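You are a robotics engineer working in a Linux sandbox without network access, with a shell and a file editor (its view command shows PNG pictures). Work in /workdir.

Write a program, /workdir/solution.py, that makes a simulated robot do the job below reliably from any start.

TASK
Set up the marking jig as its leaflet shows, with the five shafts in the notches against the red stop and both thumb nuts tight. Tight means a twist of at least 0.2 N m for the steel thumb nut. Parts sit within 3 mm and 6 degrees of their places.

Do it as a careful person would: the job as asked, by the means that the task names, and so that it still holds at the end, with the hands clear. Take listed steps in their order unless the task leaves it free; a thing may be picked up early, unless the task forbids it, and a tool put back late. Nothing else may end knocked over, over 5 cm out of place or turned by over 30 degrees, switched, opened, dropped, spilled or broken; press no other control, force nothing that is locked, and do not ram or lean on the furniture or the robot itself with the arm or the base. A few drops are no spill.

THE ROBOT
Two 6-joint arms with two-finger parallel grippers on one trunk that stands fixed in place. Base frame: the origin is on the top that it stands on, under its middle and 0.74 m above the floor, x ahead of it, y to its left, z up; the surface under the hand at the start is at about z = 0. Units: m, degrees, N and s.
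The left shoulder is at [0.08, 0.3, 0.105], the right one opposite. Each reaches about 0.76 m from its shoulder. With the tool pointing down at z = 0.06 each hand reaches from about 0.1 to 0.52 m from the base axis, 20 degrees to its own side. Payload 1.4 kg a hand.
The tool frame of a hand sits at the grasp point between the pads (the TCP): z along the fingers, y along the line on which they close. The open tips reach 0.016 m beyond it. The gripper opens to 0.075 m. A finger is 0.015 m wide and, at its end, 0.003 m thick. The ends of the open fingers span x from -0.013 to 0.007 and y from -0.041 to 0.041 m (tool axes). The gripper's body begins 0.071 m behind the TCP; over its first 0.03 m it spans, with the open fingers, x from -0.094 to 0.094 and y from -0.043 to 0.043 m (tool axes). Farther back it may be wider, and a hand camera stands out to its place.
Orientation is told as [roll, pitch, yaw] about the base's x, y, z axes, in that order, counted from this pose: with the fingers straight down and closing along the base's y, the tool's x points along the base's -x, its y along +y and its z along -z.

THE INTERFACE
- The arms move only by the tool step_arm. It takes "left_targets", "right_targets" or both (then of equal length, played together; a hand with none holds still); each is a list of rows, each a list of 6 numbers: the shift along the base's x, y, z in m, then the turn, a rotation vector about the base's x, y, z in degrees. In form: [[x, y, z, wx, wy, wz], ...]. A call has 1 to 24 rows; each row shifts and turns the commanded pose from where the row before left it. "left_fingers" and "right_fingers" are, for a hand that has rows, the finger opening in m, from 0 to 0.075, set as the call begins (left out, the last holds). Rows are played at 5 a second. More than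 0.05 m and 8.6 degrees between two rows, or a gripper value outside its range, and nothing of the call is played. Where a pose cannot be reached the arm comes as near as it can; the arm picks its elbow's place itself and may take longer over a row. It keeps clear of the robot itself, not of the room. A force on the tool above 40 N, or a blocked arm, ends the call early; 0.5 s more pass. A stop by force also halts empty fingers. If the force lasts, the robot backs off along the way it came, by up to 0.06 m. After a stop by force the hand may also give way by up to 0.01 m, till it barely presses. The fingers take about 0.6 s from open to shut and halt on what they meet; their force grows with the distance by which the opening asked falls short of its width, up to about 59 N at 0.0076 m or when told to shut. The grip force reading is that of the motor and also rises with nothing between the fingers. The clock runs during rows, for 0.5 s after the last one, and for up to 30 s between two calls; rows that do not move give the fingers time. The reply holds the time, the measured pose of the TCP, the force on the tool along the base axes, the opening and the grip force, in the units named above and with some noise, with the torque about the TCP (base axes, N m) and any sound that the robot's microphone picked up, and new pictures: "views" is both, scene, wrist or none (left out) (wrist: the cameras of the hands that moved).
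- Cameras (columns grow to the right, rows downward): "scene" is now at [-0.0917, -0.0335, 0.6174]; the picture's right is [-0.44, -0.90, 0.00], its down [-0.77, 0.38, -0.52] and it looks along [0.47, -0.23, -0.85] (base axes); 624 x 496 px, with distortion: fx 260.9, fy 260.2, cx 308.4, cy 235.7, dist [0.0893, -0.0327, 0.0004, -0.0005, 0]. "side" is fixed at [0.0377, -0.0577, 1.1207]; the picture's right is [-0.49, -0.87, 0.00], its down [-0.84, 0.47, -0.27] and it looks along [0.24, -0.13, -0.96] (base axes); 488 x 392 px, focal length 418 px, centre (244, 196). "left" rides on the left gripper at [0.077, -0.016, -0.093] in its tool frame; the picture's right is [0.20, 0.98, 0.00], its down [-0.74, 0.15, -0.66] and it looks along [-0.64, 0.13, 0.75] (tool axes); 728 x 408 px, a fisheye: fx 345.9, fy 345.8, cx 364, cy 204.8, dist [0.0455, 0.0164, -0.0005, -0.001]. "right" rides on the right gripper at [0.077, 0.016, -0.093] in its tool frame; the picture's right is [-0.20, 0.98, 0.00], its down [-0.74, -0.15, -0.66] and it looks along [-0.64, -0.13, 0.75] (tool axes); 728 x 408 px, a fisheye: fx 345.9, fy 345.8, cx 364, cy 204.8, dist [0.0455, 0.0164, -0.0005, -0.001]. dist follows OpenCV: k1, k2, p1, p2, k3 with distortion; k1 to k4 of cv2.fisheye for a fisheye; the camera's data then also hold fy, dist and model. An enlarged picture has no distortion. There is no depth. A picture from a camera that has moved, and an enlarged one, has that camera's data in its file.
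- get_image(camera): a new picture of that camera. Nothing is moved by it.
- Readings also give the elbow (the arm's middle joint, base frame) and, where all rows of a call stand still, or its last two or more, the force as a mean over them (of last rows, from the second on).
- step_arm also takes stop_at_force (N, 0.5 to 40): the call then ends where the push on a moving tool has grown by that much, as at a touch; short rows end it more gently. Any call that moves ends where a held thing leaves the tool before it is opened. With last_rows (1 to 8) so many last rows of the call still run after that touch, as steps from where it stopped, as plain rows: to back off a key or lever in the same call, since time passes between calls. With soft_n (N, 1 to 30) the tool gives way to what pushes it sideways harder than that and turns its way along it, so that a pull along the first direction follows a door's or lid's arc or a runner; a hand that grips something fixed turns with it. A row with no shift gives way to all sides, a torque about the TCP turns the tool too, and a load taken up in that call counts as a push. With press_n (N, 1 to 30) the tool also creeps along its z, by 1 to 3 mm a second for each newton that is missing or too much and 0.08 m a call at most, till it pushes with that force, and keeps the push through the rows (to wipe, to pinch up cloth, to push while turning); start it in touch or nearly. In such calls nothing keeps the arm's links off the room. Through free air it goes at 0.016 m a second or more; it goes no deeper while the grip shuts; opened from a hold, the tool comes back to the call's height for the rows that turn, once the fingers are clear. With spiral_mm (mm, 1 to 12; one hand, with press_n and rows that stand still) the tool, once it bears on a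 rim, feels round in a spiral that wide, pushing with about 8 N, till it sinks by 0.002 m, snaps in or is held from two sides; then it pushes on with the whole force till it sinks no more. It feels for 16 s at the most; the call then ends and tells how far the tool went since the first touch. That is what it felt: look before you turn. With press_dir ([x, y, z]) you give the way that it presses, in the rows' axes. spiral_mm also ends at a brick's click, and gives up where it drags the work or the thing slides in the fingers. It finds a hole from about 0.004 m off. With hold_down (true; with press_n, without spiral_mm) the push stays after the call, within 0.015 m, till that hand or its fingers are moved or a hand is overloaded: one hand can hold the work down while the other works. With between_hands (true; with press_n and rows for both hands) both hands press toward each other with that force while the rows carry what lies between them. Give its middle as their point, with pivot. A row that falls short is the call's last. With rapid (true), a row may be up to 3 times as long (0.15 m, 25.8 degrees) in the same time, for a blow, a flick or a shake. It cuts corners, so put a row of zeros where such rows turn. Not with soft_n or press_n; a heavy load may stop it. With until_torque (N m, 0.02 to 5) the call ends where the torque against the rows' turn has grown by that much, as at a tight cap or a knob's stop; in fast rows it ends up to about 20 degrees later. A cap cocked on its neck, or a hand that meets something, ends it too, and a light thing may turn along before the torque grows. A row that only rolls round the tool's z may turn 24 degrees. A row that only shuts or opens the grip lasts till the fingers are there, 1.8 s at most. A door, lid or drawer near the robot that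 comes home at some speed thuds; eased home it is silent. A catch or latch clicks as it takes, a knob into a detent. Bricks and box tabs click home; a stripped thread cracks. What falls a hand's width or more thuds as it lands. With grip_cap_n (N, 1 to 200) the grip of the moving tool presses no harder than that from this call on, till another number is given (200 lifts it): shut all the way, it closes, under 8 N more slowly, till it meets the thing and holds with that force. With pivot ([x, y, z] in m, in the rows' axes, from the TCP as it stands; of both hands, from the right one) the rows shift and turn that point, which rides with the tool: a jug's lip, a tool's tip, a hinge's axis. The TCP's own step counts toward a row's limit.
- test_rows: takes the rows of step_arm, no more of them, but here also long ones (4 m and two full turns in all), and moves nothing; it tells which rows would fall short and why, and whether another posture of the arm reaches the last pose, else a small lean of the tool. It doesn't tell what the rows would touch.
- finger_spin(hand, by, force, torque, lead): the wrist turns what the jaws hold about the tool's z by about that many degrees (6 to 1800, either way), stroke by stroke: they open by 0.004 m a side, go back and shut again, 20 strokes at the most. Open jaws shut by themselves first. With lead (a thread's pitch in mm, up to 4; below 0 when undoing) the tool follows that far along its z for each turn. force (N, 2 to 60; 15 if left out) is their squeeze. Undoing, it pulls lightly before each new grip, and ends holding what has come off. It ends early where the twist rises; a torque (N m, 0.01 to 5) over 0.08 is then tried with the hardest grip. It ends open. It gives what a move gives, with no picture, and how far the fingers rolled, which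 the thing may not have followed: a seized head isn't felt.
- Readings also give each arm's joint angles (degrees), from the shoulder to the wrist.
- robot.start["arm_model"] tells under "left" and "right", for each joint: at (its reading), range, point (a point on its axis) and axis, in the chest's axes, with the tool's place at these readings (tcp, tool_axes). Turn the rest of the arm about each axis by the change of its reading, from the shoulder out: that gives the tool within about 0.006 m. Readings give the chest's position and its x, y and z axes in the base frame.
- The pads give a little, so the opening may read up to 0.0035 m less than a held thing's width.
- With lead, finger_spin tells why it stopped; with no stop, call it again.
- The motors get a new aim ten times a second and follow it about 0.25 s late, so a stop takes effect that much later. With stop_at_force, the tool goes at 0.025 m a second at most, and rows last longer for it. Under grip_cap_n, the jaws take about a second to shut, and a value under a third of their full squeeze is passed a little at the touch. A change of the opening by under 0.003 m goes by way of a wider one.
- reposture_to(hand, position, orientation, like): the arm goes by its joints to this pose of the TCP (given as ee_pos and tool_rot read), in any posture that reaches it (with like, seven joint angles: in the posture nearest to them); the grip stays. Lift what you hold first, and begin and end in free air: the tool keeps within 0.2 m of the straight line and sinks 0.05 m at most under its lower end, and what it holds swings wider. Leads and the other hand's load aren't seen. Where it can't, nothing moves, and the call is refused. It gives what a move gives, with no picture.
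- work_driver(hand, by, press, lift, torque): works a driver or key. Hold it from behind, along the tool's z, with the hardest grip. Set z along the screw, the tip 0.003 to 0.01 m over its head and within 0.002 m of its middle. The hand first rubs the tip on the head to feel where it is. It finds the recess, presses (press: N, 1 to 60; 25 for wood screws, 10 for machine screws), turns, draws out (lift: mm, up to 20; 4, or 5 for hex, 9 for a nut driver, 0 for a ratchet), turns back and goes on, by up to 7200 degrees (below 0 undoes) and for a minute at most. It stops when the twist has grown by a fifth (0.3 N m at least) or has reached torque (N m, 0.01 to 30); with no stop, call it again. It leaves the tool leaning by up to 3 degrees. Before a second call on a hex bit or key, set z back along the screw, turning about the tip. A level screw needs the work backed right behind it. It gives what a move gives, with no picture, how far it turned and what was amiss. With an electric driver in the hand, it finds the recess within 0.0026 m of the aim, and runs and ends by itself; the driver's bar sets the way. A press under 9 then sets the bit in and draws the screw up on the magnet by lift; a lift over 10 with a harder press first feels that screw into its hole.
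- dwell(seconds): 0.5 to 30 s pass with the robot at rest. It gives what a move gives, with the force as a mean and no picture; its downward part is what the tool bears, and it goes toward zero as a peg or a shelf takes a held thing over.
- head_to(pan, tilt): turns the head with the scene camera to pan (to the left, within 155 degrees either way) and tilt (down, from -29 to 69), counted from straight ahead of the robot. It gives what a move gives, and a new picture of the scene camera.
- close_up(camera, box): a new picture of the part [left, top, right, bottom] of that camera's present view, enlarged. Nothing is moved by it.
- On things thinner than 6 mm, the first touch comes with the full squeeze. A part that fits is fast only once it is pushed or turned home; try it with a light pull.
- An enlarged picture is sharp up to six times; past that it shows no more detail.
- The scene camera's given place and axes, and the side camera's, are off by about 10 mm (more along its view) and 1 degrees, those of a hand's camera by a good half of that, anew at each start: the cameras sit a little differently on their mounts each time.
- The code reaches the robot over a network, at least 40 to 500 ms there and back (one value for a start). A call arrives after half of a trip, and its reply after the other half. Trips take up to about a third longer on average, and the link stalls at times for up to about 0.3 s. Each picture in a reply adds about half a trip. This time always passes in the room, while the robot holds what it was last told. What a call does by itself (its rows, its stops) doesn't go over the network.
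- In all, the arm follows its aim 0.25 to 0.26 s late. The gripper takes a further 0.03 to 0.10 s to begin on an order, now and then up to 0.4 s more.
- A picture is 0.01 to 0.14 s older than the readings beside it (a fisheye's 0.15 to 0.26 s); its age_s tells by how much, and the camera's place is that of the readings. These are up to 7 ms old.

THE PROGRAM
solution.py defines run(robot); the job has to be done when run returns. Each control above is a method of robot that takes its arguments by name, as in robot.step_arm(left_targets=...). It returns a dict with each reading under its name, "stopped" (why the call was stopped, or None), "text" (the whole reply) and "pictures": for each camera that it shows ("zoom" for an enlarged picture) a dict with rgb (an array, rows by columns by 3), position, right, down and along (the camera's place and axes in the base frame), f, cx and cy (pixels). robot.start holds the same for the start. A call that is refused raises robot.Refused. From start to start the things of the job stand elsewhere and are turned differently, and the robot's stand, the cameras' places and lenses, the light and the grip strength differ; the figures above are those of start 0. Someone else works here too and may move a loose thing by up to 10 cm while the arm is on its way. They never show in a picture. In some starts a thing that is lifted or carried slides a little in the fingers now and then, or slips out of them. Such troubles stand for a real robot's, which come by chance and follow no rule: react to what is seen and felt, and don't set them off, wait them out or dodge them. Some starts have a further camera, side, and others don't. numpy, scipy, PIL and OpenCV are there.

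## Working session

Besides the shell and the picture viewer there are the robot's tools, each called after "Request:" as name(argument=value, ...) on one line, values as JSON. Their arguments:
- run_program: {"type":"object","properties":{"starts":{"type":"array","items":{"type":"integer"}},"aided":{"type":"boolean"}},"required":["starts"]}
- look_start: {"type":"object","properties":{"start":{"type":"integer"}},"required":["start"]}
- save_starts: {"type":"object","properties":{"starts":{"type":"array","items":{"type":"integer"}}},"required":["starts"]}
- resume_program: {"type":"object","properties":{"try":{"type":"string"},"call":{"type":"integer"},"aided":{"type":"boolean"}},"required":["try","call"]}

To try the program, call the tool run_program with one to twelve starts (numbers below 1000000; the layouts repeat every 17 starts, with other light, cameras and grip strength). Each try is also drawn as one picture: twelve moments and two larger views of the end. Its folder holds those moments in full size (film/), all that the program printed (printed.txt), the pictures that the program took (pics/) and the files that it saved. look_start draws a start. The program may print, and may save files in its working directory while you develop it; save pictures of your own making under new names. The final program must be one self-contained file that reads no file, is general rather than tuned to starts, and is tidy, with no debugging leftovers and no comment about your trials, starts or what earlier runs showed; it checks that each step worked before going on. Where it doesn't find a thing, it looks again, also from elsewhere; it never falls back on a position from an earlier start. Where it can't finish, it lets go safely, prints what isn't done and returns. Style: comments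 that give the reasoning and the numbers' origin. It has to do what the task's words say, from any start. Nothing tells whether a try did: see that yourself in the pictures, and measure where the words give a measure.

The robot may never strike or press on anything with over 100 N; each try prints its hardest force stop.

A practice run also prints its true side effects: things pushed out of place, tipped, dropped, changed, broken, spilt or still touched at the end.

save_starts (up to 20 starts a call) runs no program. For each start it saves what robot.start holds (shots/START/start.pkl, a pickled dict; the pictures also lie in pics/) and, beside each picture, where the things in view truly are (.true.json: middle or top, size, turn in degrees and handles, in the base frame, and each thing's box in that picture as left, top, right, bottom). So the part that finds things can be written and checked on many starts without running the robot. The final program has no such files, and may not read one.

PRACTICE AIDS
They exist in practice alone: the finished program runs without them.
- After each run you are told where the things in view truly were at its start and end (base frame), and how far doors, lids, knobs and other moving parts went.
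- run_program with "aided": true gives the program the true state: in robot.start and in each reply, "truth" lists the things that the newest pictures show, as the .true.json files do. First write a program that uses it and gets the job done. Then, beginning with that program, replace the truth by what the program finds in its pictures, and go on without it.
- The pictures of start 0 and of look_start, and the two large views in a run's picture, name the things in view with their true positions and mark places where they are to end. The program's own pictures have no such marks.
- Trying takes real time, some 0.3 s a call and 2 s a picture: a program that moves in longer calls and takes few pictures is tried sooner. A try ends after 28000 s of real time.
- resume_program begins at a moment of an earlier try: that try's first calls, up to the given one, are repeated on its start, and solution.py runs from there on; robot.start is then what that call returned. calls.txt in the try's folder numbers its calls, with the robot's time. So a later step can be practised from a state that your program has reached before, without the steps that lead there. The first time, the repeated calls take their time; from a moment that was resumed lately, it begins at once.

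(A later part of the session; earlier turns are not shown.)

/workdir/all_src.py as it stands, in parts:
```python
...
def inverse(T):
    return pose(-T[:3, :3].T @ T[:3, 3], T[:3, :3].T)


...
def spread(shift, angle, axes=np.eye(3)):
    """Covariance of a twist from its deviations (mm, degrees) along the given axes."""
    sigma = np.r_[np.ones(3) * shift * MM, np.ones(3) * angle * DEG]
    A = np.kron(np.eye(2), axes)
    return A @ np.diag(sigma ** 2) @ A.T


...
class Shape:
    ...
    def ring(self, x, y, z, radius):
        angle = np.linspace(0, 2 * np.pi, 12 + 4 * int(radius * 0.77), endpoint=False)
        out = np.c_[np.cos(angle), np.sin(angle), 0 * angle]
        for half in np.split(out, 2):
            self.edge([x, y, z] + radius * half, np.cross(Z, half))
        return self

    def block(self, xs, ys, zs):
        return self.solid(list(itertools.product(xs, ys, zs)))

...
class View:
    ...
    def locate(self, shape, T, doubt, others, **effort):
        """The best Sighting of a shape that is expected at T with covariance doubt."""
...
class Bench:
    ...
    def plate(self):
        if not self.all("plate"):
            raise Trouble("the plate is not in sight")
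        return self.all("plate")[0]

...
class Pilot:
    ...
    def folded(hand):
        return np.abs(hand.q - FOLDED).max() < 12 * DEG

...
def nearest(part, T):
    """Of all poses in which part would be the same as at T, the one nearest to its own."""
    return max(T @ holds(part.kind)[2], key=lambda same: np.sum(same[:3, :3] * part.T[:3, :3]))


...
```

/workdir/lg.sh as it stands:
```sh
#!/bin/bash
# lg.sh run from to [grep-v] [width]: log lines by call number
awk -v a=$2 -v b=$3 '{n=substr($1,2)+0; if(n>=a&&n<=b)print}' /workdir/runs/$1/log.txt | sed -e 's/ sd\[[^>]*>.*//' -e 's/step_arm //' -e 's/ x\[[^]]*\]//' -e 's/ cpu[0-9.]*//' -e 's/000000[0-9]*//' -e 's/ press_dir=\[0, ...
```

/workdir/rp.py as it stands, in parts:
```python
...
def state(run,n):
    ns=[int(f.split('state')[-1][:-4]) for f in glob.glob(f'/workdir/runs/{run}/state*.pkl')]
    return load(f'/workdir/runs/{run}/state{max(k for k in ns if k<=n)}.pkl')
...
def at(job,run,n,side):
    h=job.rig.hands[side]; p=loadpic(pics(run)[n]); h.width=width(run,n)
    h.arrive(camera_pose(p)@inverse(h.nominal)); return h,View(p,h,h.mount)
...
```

View /workdir/v/m1.png

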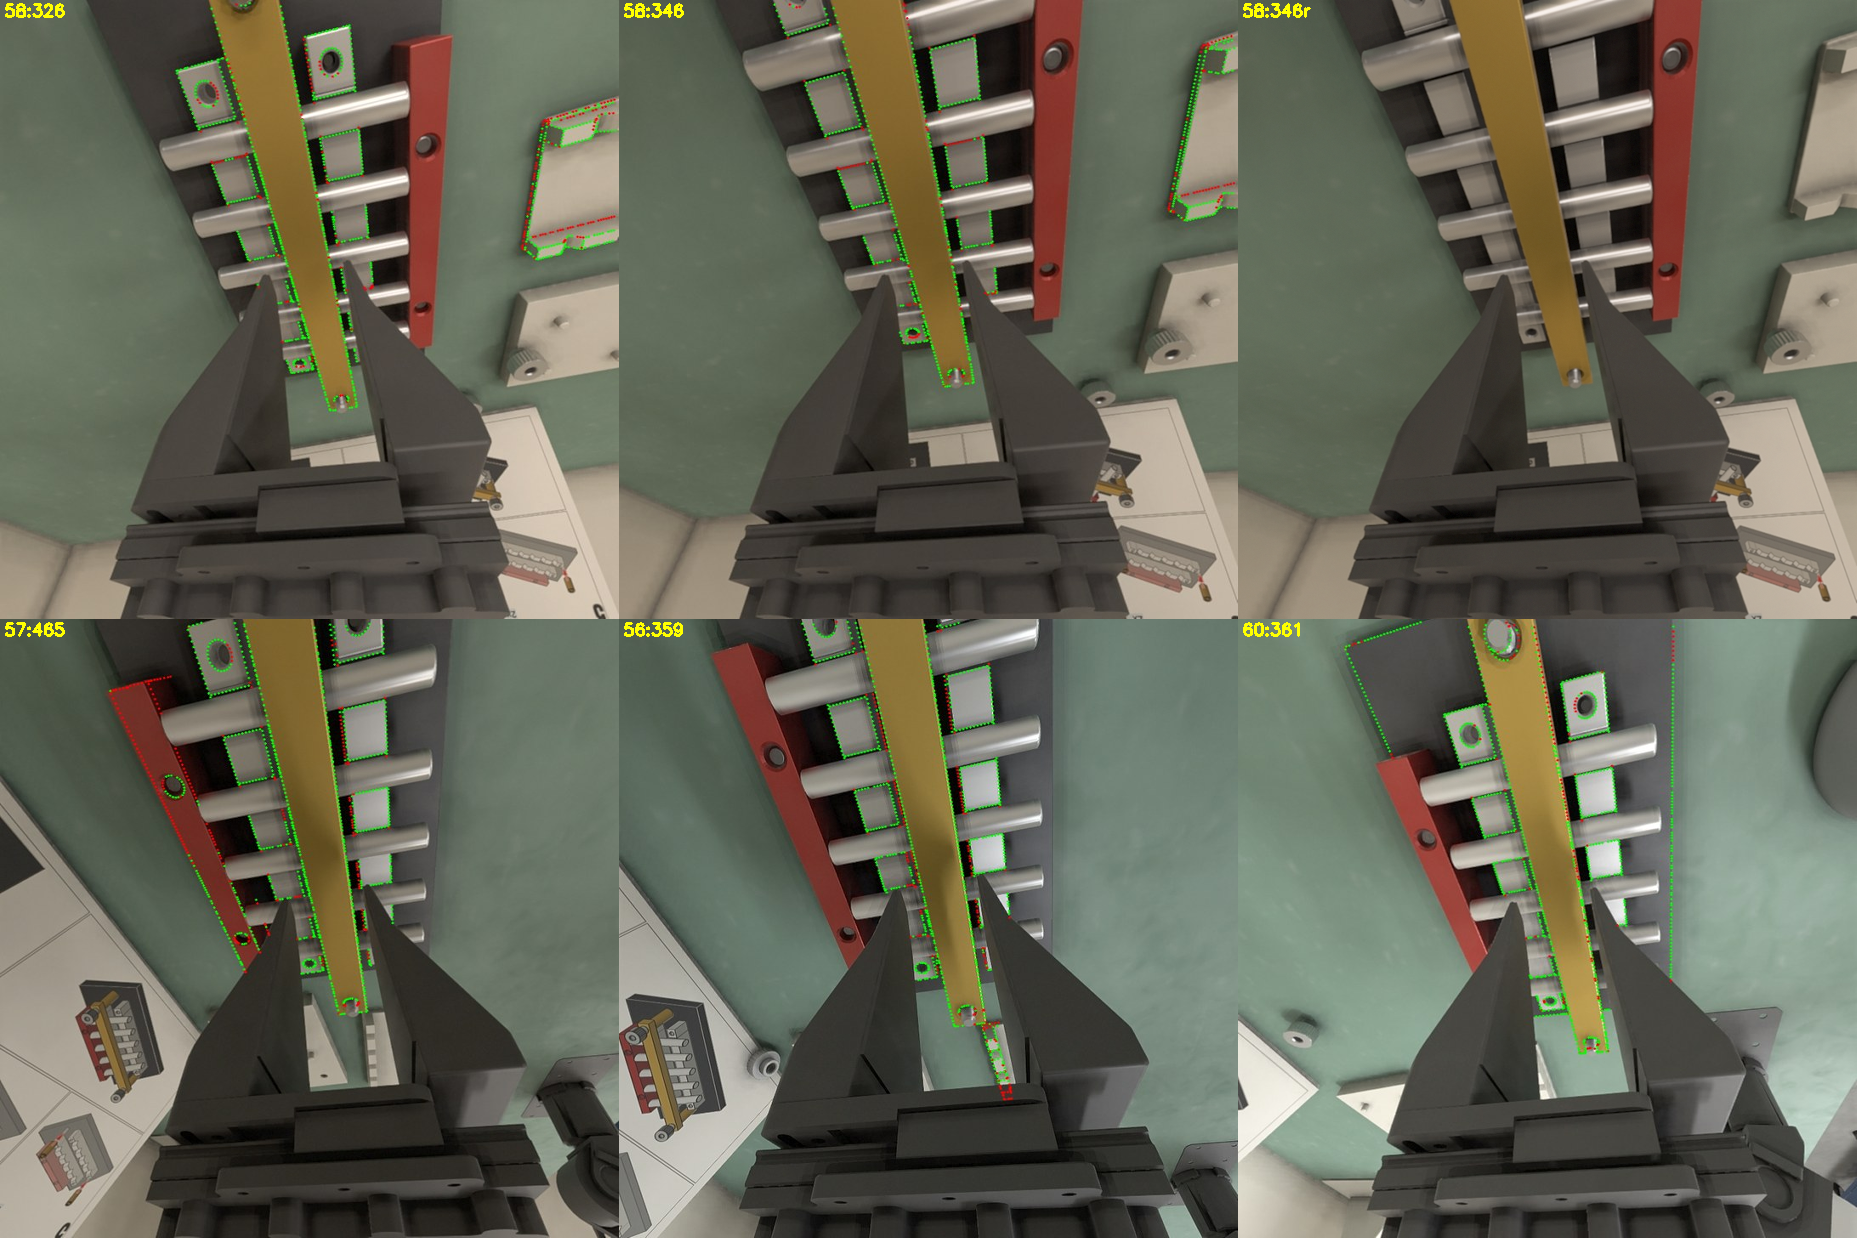

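```bash
cd /workdir; cat > t51.py <<'EOF'
from rp import *
L={'52':420,'55':413,'56':359,'57':465,'58':326,'58 ':346,'60':361,'61':424,'62':423,'63':343,'64':405,'65':389}
res={}
for r,n in L.items():
    run='020_start'+r.strip(); job=state(run,n); b=job.bench
    side=[i for i,h in enumerate(job.rig.hands) if not Pilot.folded(h)]
    if not side: continue
    h,v=at(job,run,n,side[0]); bar=b.all('bar')[0]; T=nearest(bar,b.plate.T@SEATS[12].T)
    for w,top in ((19.5,6),(19.8,5.7),(20,5.5),(20.2,5.5)):
        sh=Shape().box(232,w,-4,top).block((-80,80),(-8,8),(-6,-4))
        for e in (-1,1): sh.ring(104*e,0,6,5)
        s=v.locate(sh,T,spread((0.7,0.7,2),0.7,b.plate.T[:3,:3])+spread(.3,.1),b.but(bar))
        res.setdefault(w,[]).append(np.r_[(inverse(b.plate.T)@s.T)[[0,2],3]*1e3-[0,51.3],s.support])
for w,x in res.items(): x=np.array(x); print(w,'z',x[:,1].round(1),'s',x[:,2].mean().round(2))
EOF
OMP_NUM_THREADS=1 python3 t51.py;  F='see plate\|see s[thl]\|see board\|see rack\|THINGS\|orient\|see rail \|SAVED\|see bar';  ./lg.sh 020_start57 127 158 "$F" 170 | sed -e 's/ stops so far.*//' -e 's/ M\[[^]]*\]//'
```

```text
19.5 z [ 1.   1.1  1.3  1.4  0.4  0.7 -0.7 -0.7 -0.4  1.   0.7 -0.7] s 0.86
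19.8 z [ 0.6  0.8  0.9  0.9  1.6  0.7 -1.1 -0.7 -0.1  0.6  0.4 -0.9] s 0.86
20 z [ 0.5  0.3  0.4  0.4  0.8  0.4  0.3 -0.7  0.3  0.3  0.  -0.3] s 0.86
20.2 z [ 0.2 -0.2 -0.4 -0.3  0.3  0.1 -0.1 -0.9 -0.2 -0.2 -0.5 -0.6] s 0.87
[127] . f=0.0 r3 ->[201.2 -388.5 16.4][-0.3 13.4 -48.8] F[-1 -0 1] w15.8 
[128] .  r7[1.2 -0.7 32.4 -0.3 -0.4 -0.0] ->[204.1 -389.3 40.6][-0.2 12.6 -48.7] F[1 -1 -3] w15.8 
[129] see rail* s0.88 n413 z2.0 off[0.6 0.7 1.3 -0.4 0.3 -0.0]
[129] INSERT
[129] look tool[192.8 -377.6 42.0] held[14.4 0.1 10.7] z[0.26 0.00 -0.96] rail@plate[231.2 -127.1 34.9] z[-0.021 -0.010 1.000] TRUE[231.0 -126.0 35.0] tilt1
[130] .  r24[102.2 210.6 138.6 -27.0 -10.1 117.4] ->[304.3 -175.6 182.9][-8.2 0.6 69.8] F[-1 -0 -2] w15.8 
[131] .  r8[-12.4 62.4 -97.0 -13.9 8.8 20.6] ->[291.8 -111.3 85.2][0.0 13.7 91.9] F[0 1 -0] w15.8 
[132] see rail* s0.84 n403 z0.4 off[-0.0 -0.0 -0.0 -0.1 0.1 0.0]
[132] look tool[274.2 -108.4 85.3] held[14.4 0.1 10.7] z[0.26 0.00 -0.97] rail@plate[-7.5 -32.2 79.0] z[0.001 0.009 1.000] TRUE[-7.0 -32.0 78.0] tilt1
[133] .  r4[3.3 -7.4 -36.0 -0.1 -0.5 0.1] ->[295.7 -119.2 48.2][-0.3 13.6 91.6] F[-0 0 1] w15.8 
[134] see rail* s0.83 n408 z0.4 off[0.0 -0.0 0.0 0.0 0.1 -0.0]
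[134] look tool[278.0 -116.5 48.4] held[14.4 0.1 10.7] z[0.26 0.00 -0.96] rail@plate[0.6 -28.2 42.1] z[0.003 0.005 1.000] TRUE[1.0 -28.0 41.0] tilt1
[135] .  r2[-2.0 1.3 3.1 -0.1 -0.3 0.7] ->[295.1 -118.7 49.3][-0.6 14.1 92.1] F[-0 -1 -1] w15.8 
[136] .  r2[-0.2 1.5 -0.5 0.4 0.0 -0.1] ->[294.7 -116.6 49.2][-0.8 13.9 92.3] F[-0 1 -1] w15.8 
[137] .  r2[0.1 -1.3 0.2 -0.1 0.2 -0.2] ->[294.9 -117.1 49.2][-0.7 13.8 92.2] F[0 0 -3] w15.8 
[138] .  r3[0.5 0.8 -15.2 -0.1 0.1 0.0] ->[293.8 -116.9 40.9][-0.7 13.8 92.1] F[-1 -0 2] w15.8 
[139] .  r2[0.2 0.4 -7.8 0.1 -0.1 -0.0] ->[293.8 -116.4 40.5][-0.8 13.7 92.1] F[1 0 6] w15.8 
[140] . press_n=5 r4 ->[293.7 -116.5 40.5][-0.8 13.7 92.1] F[1 -0 5] w15.8 
[141] see rail* s0.84 n409 z0.5 off[0.0 -0.0 0.0 0.0 0.0 0.0]
[141] look tool[276.7 -115.6 41.1] held[14.4 0.1 10.7] z[0.26 0.00 -0.96] rail@plate[-0.3 -29.2 34.8] z[-0.002 -0.001 1.000] TRUE[0.0 -29.0 34.0] tilt0
[142] . press_n=14 r4 ->[294.4 -115.8 39.7][-0.9 13.6 92.0] F[1 2 11] w15.8 
[143] see rail* s0.84 n409 z0.2 off[0.0 -0.0 -0.0 0.0 0.0 0.0]
[143] look tool[276.6 -115.7 41.0] held[14.4 0.1 10.7] z[0.26 0.00 -0.96] rail@plate[-0.3 -29.2 34.7] z[-0.002 -0.002 1.000] TRUE[0.0 -29.0 34.0] tilt0
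[144] .  r3[0.3 -2.4 26.8 -0.0 -0.4 0.1] ->[293.8 -117.8 42.4][-0.6 14.0 92.1] F[1 2 -2] w15.8 
[145] .  r2[1.4 1.4 13.1 0.5 -0.5 0.0] ->[295.4 -117.0 56.6][-1.1 13.5 92.0] F[0 0 -3] w15.8 
[146] .  r2[-1.9 -1.4 -6.7 -0.7 0.6 -0.0] ->[294.1 -117.6 53.8][-0.8 13.8 92.3] F[-1 -1 -1] w15.8 
[147] see rail* s0.83 n407 z0.1 off[0.0 0.0 -0.0 -0.0 -0.0 0.0]
[147] look tool[276.4 -116.3 54.5] held[14.4 0.1 10.7] z[0.26 0.00 -0.96] rail@plate[-0.2 -29.0 47.8] z[-0.003 -0.000 1.000] TRUE[0.0 -29.0 47.0] tilt0
[148] see rail* s0.84 n404 z0.1 off[-0.0 0.0 -0.0 -0.0 0.0 0.0]
[148] look tool[276.4 -116.3 54.5] held[14.4 0.1 10.7] z[0.26 0.00 -0.96] rail@plate[-0.2 -29.1 47.6] z[-0.002 -0.002 1.000] TRUE[0.0 -29.0 47.0] tilt0
[149] .  r2[0.9 -0.1 -3.5 0.2 0.0 0.2] ->[294.5 -116.8 51.2][-0.8 13.7 92.3] F[-0 -0 -0] w15.8 
[150] .  r2[0.1 -0.2 -1.3 0.0 0.0 -0.1] ->[294.6 -117.1 51.3][-0.8 13.7 92.2] F[-0 -1 -1] w15.8 
[151] .  r2[0.0 0.1 -1.1 0.1 -0.0 0.0] ->[295.0 -117.2 48.9][-0.7 13.8 92.3] F[0 -1 -1] w15.8 
[152] .  r2[-0.2 0.7 2.1 0.4 -0.3 -0.1] ->[294.8 -116.8 49.0][-0.8 13.8 92.2] F[-0 -0 -1] w15.8 
[153] .  r3[-0.2 0.0 -15.3 -0.4 0.3 -0.0] ->[293.9 -116.7 40.9][-0.9 13.8 92.1] F[-0 -0 2] w15.8 
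[154] .  r2[0.2 0.4 -7.9 0.1 -0.1 -0.0] ->[294.6 -116.2 40.3][-1.0 13.6 92.0] F[2 3 7] w15.8 
[155] . press_n=5 r4 ->[294.5 -116.7 40.1][-1.1 13.5 91.9] F[1 0 6] w15.8 
[156] see rail* s0.84 n407 z0.1 off
[156] look tool[276.2 -116.1 41.2] held[14.4 0.0 10.7] z[0.26 0.00 -0.96] rail@plate[-0.5 -29.1 34.3] z[0.001 -0.006 1.000] TRUE[0.0 -29.0 34.0] tilt0
[157] . press_n=14 r4 ->[294.6 -116.1 39.2][-1.2 13.4 91.9] F[2 2 10] w15.8 
[158] see rail* s0.85 n411 z0.1 off[0.0 0.0 0.0 0.0 -0.0 0.0]
[158] look tool[276.1 -116.2 41.0] held[14.4 0.0 10.7] z[0.26 0.00 -0.96] rail@plate[-0.5 -29.1 34.3] z[0.001 -0.007 1.000] TRUE[0.0 -29.0 34.0] tilt0
```

```bash
cd /workdir; ls; wc -l src/*; cat head.txt; cat src/a_geom.py src/b_shape.py src/c_shapes.py
```

```text
__pycache__
all_src.py
build.py
crops.py
dat.py
data
dev.py
dev_solution.py
devrun.py
e0.pkl
e1.py
e2.py
e3.py
ea.pkl
eb.pkl
ed.py
ex.pkl
f1.pkl
f2.pkl
fing.pkl
fing.py
fing2.py
head.txt
kin.py
lg.sh
lib.py
limits_b.pkl
montage.py
nuts.pkl
o1.txt
o2.txt
old
ortho1.py
parshapes.py
pics
q.py
rp.py
runs
s1.txt
s2.txt
shots
show.py
sol_main.py
solution.py
src
start0
t1.py
t10.py
t11.py
t12.py
t13.py
t14.py
t15.py
t16.py
t17.py
t18.py
t19.py
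t2.py
t20.py
t21.py
t22.py
t23.py
t24.py
t25.py
t26.py
t27.py
t28.py
t29.py
t3.py
t30.py
t31.py
t32.py
t33.py
t34.py
t35.py
t36.py
t37.py
t38.py
t39.py
t4.py
t40.py
t41.py
t42.py
t43.py
t44.py
t45.py
t46.py
t47.py
t48.py
t49.py
t5.py
t50.py
t51.py
t6.py
t7.py
t8.py
t9.py
v
    94 src/a_geom.py
   149 src/b_shape.py
   108 src/c_shapes.py
   125 src/d_belief.py
   300 src/e_view.py
    54 src/f_arm.py
   248 src/g_rig.py
   396 src/h_bench.py
   216 src/i_plan.py
   102 src/j_move.py
   504 src/k_job.py
     6 src/z_run.py
  2302 total
"""Sets up the marking jig as its leaflet shows.

The head finds every part by laying a model of its edges over enlarged pictures. For each seat
of the jig, in the leaflet's order, a planner then picks the part, the hand and the grip. The
hands' cameras guide the grasp and the fit, and check the result. Whatever goes wrong, the hands
are emptied, the bench is looked at anew, and the work goes on from what is seen.
"""
import collections
import contextlib
import functools
import itertools
from typing import NamedTuple

import cv2
import numpy as np
from scipy import ndimage
from scipy.spatial import ConvexHull
from scipy.spatial.transform import Rotation

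MM = 0.001
DEG = np.pi / 180
X, Y, Z = np.eye(3)


# ---------------------------------------------------------------------------
# Poses: 4 x 4 matrices. A twist is a shift and a rotation vector in base axes,
# the turn taken about the pose's own origin, just as in a row of step_arm.
# ---------------------------------------------------------------------------

def unit(v):
    return v / (np.linalg.norm(v, axis=-1, keepdims=True) + 1e-12)


def turn(vector):
    return cv2.Rodrigues(np.asarray(vector, float))[0]


def turn_vector(R):
    return Rotation.from_matrix(R).as_rotvec()


def turn_between(a, b):
    """The least rotation that takes the unit vector a to b."""
    axis = np.cross(a, b)
    if np.linalg.norm(axis) < 1e-9:
        axis = np.cross(a, X if abs(a[0]) < 0.9 else Y)
    return turn(unit(axis) * np.arccos(np.clip(a @ b, -1, 1)))


def pose(p=(0, 0, 0), R=np.eye(3)):
    T = np.eye(4)
    T[:3, :3], T[:3, 3] = R, p
    return T


def inverse(T):
    return pose(-T[:3, :3].T @ T[:3, 3], T[:3, :3].T)


def apply(T, points):
    """The points under one pose, or under each of a stack of poses."""
    if T.ndim > 2:
        return points @ T[..., :3, :3].swapaxes(-1, -2) + T[..., None, :3, 3]
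    return points @ T[:3, :3].T + T[:3, 3]


def twisted(T, twist):
    return pose(T[:3, 3] + twist[:3], turn(twist[3:]) @ T[:3, :3])


def shifted(T, shift):
    T = T.copy()
    T[..., :3, 3] += shift
    return T


def turned(axis, angle):
    """Poses that turn about the x, y or z axis (0, 1, 2) by each angle."""
    T = np.tile(np.eye(4), (*np.shape(angle), 1, 1))
    a, b = (axis + 1) % 3, (axis + 2) % 3
    T[..., a, a] = T[..., b, b] = np.cos(angle)
    T[..., b, a], T[..., a, b] = np.sin(angle), -np.sin(angle)
    return T


def twist_to(A, B):
    return np.r_[B[:3, 3] - A[:3, 3], turn_vector(B[:3, :3] @ A[:3, :3].T)]


def spread(shift, angle, axes=np.eye(3)):
    """Covariance of a twist from its deviations (mm, degrees) along the given axes."""
    sigma = np.r_[np.ones(3) * shift * MM, np.ones(3) * angle * DEG]
    A = np.kron(np.eye(2), axes)
    return A @ np.diag(sigma ** 2) @ A.T


def carry_over(R, lever):
    """Takes a twist in the axes R to base axes, and to a point that lies lever away."""
    A = np.kron(np.eye(2), R)
    A[:3, 3:] = np.cross(R.T, lever).T
    return A


# ---------------------------------------------------------------------------
# Shapes: convex solids (what hides and what is in the way) and the edges that
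# a camera sees on them. Sizes are given in mm.
# ---------------------------------------------------------------------------

class Shape:
    FACES = 14    # every solid is padded to this many planes, so that they stack
    STEP = 1.5    # mm between two samples of an edge

    def __init__(self):
        self.planes = np.zeros((0, self.FACES, 4))
        self.corners = []                 # of each solid
        self.points = np.zeros((0, 3))    # edge samples ...
        self.tangents = np.zeros((0, 3))  # ... and the way the edge runs there
        self.runs = np.zeros(0, int)      # ... and which edge it is
        self.barrels = []                 # upright cylinders: their outline depends on the view

    def solid(self, corners):
        corners = np.array(corners, float) * MM
        planes = ConvexHull(corners).equations
        planes = planes[np.unique(planes.round(6), axis=0, return_index=True)[1]]
        planes = planes[np.arange(self.FACES) % len(planes)]
        self.planes = np.concatenate([self.planes, planes[None]])
        self.corners.append(corners)
        return self

    def edge(self, points, tangents):
        self.runs = np.r_[self.runs, np.full(len(points), self.runs.max(initial=-1) + 1)]
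        self.points = np.vstack([self.points, points * MM])
        self.tangents = np.vstack([self.tangents, tangents])
        return self

    def line(self, *path):
        for a, b in itertools.pairwise(np.array(path, float)):
            count = int(np.linalg.norm(b - a) / self.STEP + 0.37) or 1
            share = (np.arange(count)[:, None] + 0.5) / count
            self.edge(a + share * (b - a), np.tile(unit(b - a), (count, 1)))
        return self

    def ring(self, x, y, z, radius):
        angle = np.linspace(0, 2 * np.pi, 12 + 4 * int(radius * 0.77), endpoint=False)
        out = np.c_[np.cos(angle), np.sin(angle), 0 * angle]
        for half in np.split(out, 2):
            self.edge([x, y, z] + radius * half, np.cross(Z, half))
        return self

    def block(self, xs, ys, zs):
        return self.solid(list(itertools.product(xs, ys, zs)))

    def prism(self, outline, y0, y1):
        """The edges of an x-z outline drawn out from y0 to y1."""
        for y in (y0, y1):
            self.line(*[(x, y, z) for x, z in outline + outline[:1]])
        for x, z in outline:
            self.line((x, y0, z), (x, y1, z))
        return self

    def box(self, length, width, z0, z1):
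        x, y = length / 2, width / 2
        self.prism([(-x, z0), (x, z0), (x, z1), (-x, z1)], -y, y)
        return self.block((-x, x), (-y, y), (z0, z1))

    def rod(self, x, y, z0, z1, radius, bevels=(0, 0)):
        """An upright cylinder; a bevel of None leaves that end without an edge."""
        low, high = (bevel or 0 for bevel in bevels)
        self.barrels.append(np.array([x, y, z0 + low, z1 - high, radius]) * MM)
        for z, bevel, inward in ((z0, bevels[0], 1), (z1, bevels[1], -1)):
            if bevel is not None:
                self.ring(x, y, z + inward * bevel, radius)
        angle = np.arange(12) * np.pi / 6
        return self.solid([(x + radius * np.cos(a), y + radius * np.sin(a), z)
                           for a in angle for z in (z0, z1)])

    def comb(self, length, y0, y1, z0, z1, notch):
        """A bar with five V notches, each as deep as it is half wide."""
        feet = [-length / 2, *NOTCHES, length / 2]
        outline = [(feet[-1], z0), (feet[0], z0), (feet[0], z1)]
        for x in NOTCHES:
            outline += [(x - notch, z1), (x, z1 - notch), (x + notch, z1)]
        self.prism(outline + [(feet[-1], z1)], y0, y1)
        for a, b in itertools.pairwise(feet):
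            tooth = [(x, z) for x, z in outline[1:] + [(feet[-1], z1)] if a <= x <= b]
            self.solid([(x, y, z) for x, z in tooth + [(a, z0), (b, z0)] for y in (y0, y1)])
        return self

    def outline(self, eye):
        """Points, tangents and runs of all edges for a camera at eye (in the shape's frame)."""
        points, tangents, runs = [self.points], [self.tangents], [self.runs]
        for x, y, z0, z1, radius in self.barrels:
            toward = unit(np.array([eye[0] - x, eye[1] - y, 0]))
            cosine = min(radius / (np.hypot(eye[0] - x, eye[1] - y) + 1e-9), 1)
            count = int((z1 - z0) / MM / self.STEP + 0.37) or 1
            heights = z0 + (np.arange(count)[:, None] + 0.5) / count * (z1 - z0)
            for side in (-1, 1):
                out = cosine * toward + side * np.sqrt(1 - cosine ** 2) * np.array([-toward[1], toward[0], 0])
                points.append([x, y, 0] + radius * out + heights * Z)
                tangents.append(np.tile(Z, (count, 1)))
                runs.append(np.full(count, runs[-1].max(initial=-1) + 1))
        return np.vstack(points), np.vstack(tangents), np.concatenate(runs)

    def hull(self):
        return np.vstack(self.corners)

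    def reach(self):
        return np.linalg.norm(self.hull, axis=1).max()

    def core(self):
        """A few points well inside it, its middle among them."""
        low, high = self.hull.min(0), self.hull.max(0)
        grid = low + (high - low) * np.array(list(itertools.product((0.15, 0.3, 0.5, 0.7, 0.85), repeat=3)))
        grid = grid[self.distance(grid) < 0]
        chosen = [np.linalg.norm(grid - grid.mean(0), axis=1).argmin()]
        for _ in range(8):
            chosen.append(np.linalg.norm(grid[:, None] - grid[chosen], axis=2).min(1).argmax())
        return grid[chosen]

    @functools.cache
    def skin(self, step):
        """The corners, and points about step apart all over the surface."""
        points = []
        for corners in self.corners:
            for triangle in corners[ConvexHull(corners).simplices]:
                count = int(np.ptp(triangle, axis=0).max() / step) + 1
                i, j = np.triu_indices(count + 1)
                points.append(np.c_[i, j - i, count - j] / count @ triangle)
        points = np.vstack(points)
        return np.vstack([self.hull, points[np.unique(np.rint(points / step), axis=0, return_index=True)[1]]])

    def distance(self, points):
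        """How far points (in the shape's frame) are from it; below 0 inside."""
        return (self.planes[:, :, :3] @ points.T + self.planes[:, :, 3:]).max(1).min(0)

    def hides(self, eye, points, skin=0.25 * MM):
        """Whether the sight lines from eye to points pass through it, deeper than skin."""
        normals = self.planes[:, :, :3]
        start = (normals @ eye + self.planes[:, :, 3] + skin)[:, :, None]
        slope = normals @ (points - eye).T + 1e-12
        crossing = -start / slope
        enters = np.where(slope < 0, crossing, 0).max(1)
        leaves = np.where(slope > 0, crossing, 1).min(1)
        return (enters < leaves).any(0)


NOTCHES = (-64, -32, 0, 32, 64)


# The sizes were measured by laying these models over enlarged pictures.
HOLES = [(-45, 53), (45, 53)]
STUDS = [(-104, -5), (104, -5)]
PIN_ROWS = (19, -29)
BOARD_HOLES = list(itertools.product((-58, 58), (-28, 28)))
PLATE_TOP, STUD_TOP = 16, 66


def plate_shape():
    shape = Shape().box(244, 134, 2.2, PLATE_TOP)
    for x, y in HOLES:
        shape.ring(x, y, PLATE_TOP, 6).ring(x, y, PLATE_TOP, 4.1)
    for x, y in itertools.product((-81, 81), PIN_ROWS):
        shape.rod(x, y, PLATE_TOP, 28.5, 3, (None, 1.5))
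    for x, y in STUDS:
        shape.rod(x, y, PLATE_TOP, STUD_TOP, 3.9, (None, 1.3))
    return shape


def board_shape():
    """It has holes for the dowels at one end and pegs at the other; room is left for pegs at both."""
    shape = Shape().box(168, 104, 0.7, 14)
    for y in (-28, 28):
        shape.rod(0, y, 14, 21.5, 3.4, (None, 0))
    for x, y in BOARD_HOLES:
        shape.block((x - 2.5, x + 2.5), (y - 2.5, y + 2.5), (14, 21))
    return shape


def leaflet_shape():
    """An A3 sheet that leans back by 30 degrees from its lower edge, with a frame printed 8.4 mm inside."""
    section = [(0, 0), (0, 2), (148, 259), (152, 257), (152, 0)]
    shape = Shape().solid([(x, y, z) for x, z in section for y in (-210, 210)])
    for inset in (0, 8.4):
        corners = [(297, 210 - inset), (inset, 210 - inset), (inset, inset - 210), (297, inset - 210)]
        shape.line(*[(0.5 * up, y, 2.1 + 0.866 * up) for up, y in corners])
    return shape


@functools.cache
def fingers_shape(opening):
    """Two pointed wedges, so many mm apart. Their far sides (-x) flare out toward the motor."""
    sections = [(15.8, -4.3, 2.8), (1.7, -16.6, 5.3), (-11.4, -26, 7.6), (-47.8, -51, 22.8), (-62, -60, 25)]
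    seen = [(-16.6, 0, 1.7), (-4.3, 0, 15.6), (6.6, 0, 15.8), (6.6, 2.8, 15.8), (6.7, 7.6, -11.4),
            (6.8, 22.8, -47.8)]
    shape = Shape()
    for side in (-1, 1):
        shape.line(*[(x, side * (y + opening / 2), z) for x, y, z in seen])
        for pair in itertools.pairwise(sections):
            shape.solid([(x, side * (y + opening / 2), z) for z, far, thick in pair
                         for x, y in itertools.product((far, 6.7), (0, thick))])
    return shape


class Seat(NamedTuple):
    kind: str
    place: tuple     # of the part's middle in the plate's frame, in mm
    travel: float    # how many mm the part goes straight down after it first meets the jig

    @property
    def T(self):
        return pose(np.array(self.place) * MM) @ turned(0, np.pi / 2 * (self.kind == "shaft"))


SEATS = [    # in the order of the leaflet's steps 2 to 8; step 1, the plate, is in place
    *[Seat("dowel", (x, y, 22), 11) for x, y in HOLES],
    Seat("stop", (0, 53, 30), 23),
    *[Seat("rail", (0, y, 27), 13) for y in PIN_ROWS],
    *[Seat("sleeve", (x, y, 31.5), 50) for x, y in STUDS],
    *[Seat("shaft", (x, -4.2, 39.8), 5) for x in NOTCHES],
    Seat("bar", (0, -5, 51.3), 19),
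    *[Seat("nut", (x, y, 66.8), 7) for x, y in STUDS],
]

SHAPES = {
    "plate": plate_shape(),
    "board": board_shape(),
    "rack": Shape().box(168, 78, 0.7, 4).comb(168, 30, 38, 4, 17.5, 6).comb(168, -38, -30, 4, 17.5, 6),
    "stop": Shape().box(160, 15, -14, 14),
    "rail": Shape().comb(180, -8, 8, -11, 11, 7).ring(-81, 0, 11, 4.2).ring(81, 0, 11, 4.2),
    "bar": Shape().box(232, 19.5, -4, 6).block((-80, 80), (-8, 8), (-6, -4)),    # a pad bears on the shafts
    "shaft": Shape().rod(0, 0, -50, 50, 6, (1, 1)),
    "dowel": Shape().rod(0, 0, -16.4, 16.4, 4, (0.4, 0.4)),    # 34 long, but its ends are domed
    "sleeve": Shape().rod(0, 0, -15.5, 15.5, 9, (0.4, 0.4)),
    "nut": Shape().rod(0, 0, -1.5, 9.5, 12.8).rod(0, 0, -9.5, -1.5, 7.5),
    "leaflet": leaflet_shape(),
    # The robot's own parts, rounded up.
    "palm": Shape().block((-96, 8), (-45, 45), (-200, -66)),
    "camera": Shape().block((8, 96), (-42, 42), (-125, -69)),
    "wrist": Shape().block((-104, 16), (-55, 55), (-290, -200)),
    "elbow": Shape().block((-50, 50), (-50, 50), (-50, 50)),
    "foot": Shape().block((-38, 38), (-104, 104), (0, 2)),
    "turret": Shape().block((-42, 48), (-36, 36), (0, 136)),
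    # What the robot keeps its hand out of, around its turret and foot; test_rows tells where.
    "sweep": Shape().rod(0, 0, 0, 136, 70).solid(
        [(x, side * y, z) for x in (-44, 44) for side in (-1, 1) for y, z in ((110, 0), (110, 20), (70, 70))]),
    "upper arm": Shape().block((-32, 32), (-36, 36), (-30, 300)),
    "mast": Shape().rod(12, 0, 0, 25, 54).solid(
        [(x + dx, y, z) for x, z in ((10, 25), (-90, 450)) for dx in (-32, 32) for y in (-32, 32)]),
}
for end, face in itertools.product((-1, 1), repeat=2):
    SHAPES["stop"].ring(45 * end, 0, 14 * face, 4.5)
    SHAPES["bar"].ring(104 * end, 0, 1 + 5 * face, 5)
for face in (-1, 1):
    SHAPES["sleeve"].ring(0, 0, 15.5 * face, 4.6)
    SHAPES["nut"].ring(0, 0, 9.5 * face, 5)
```

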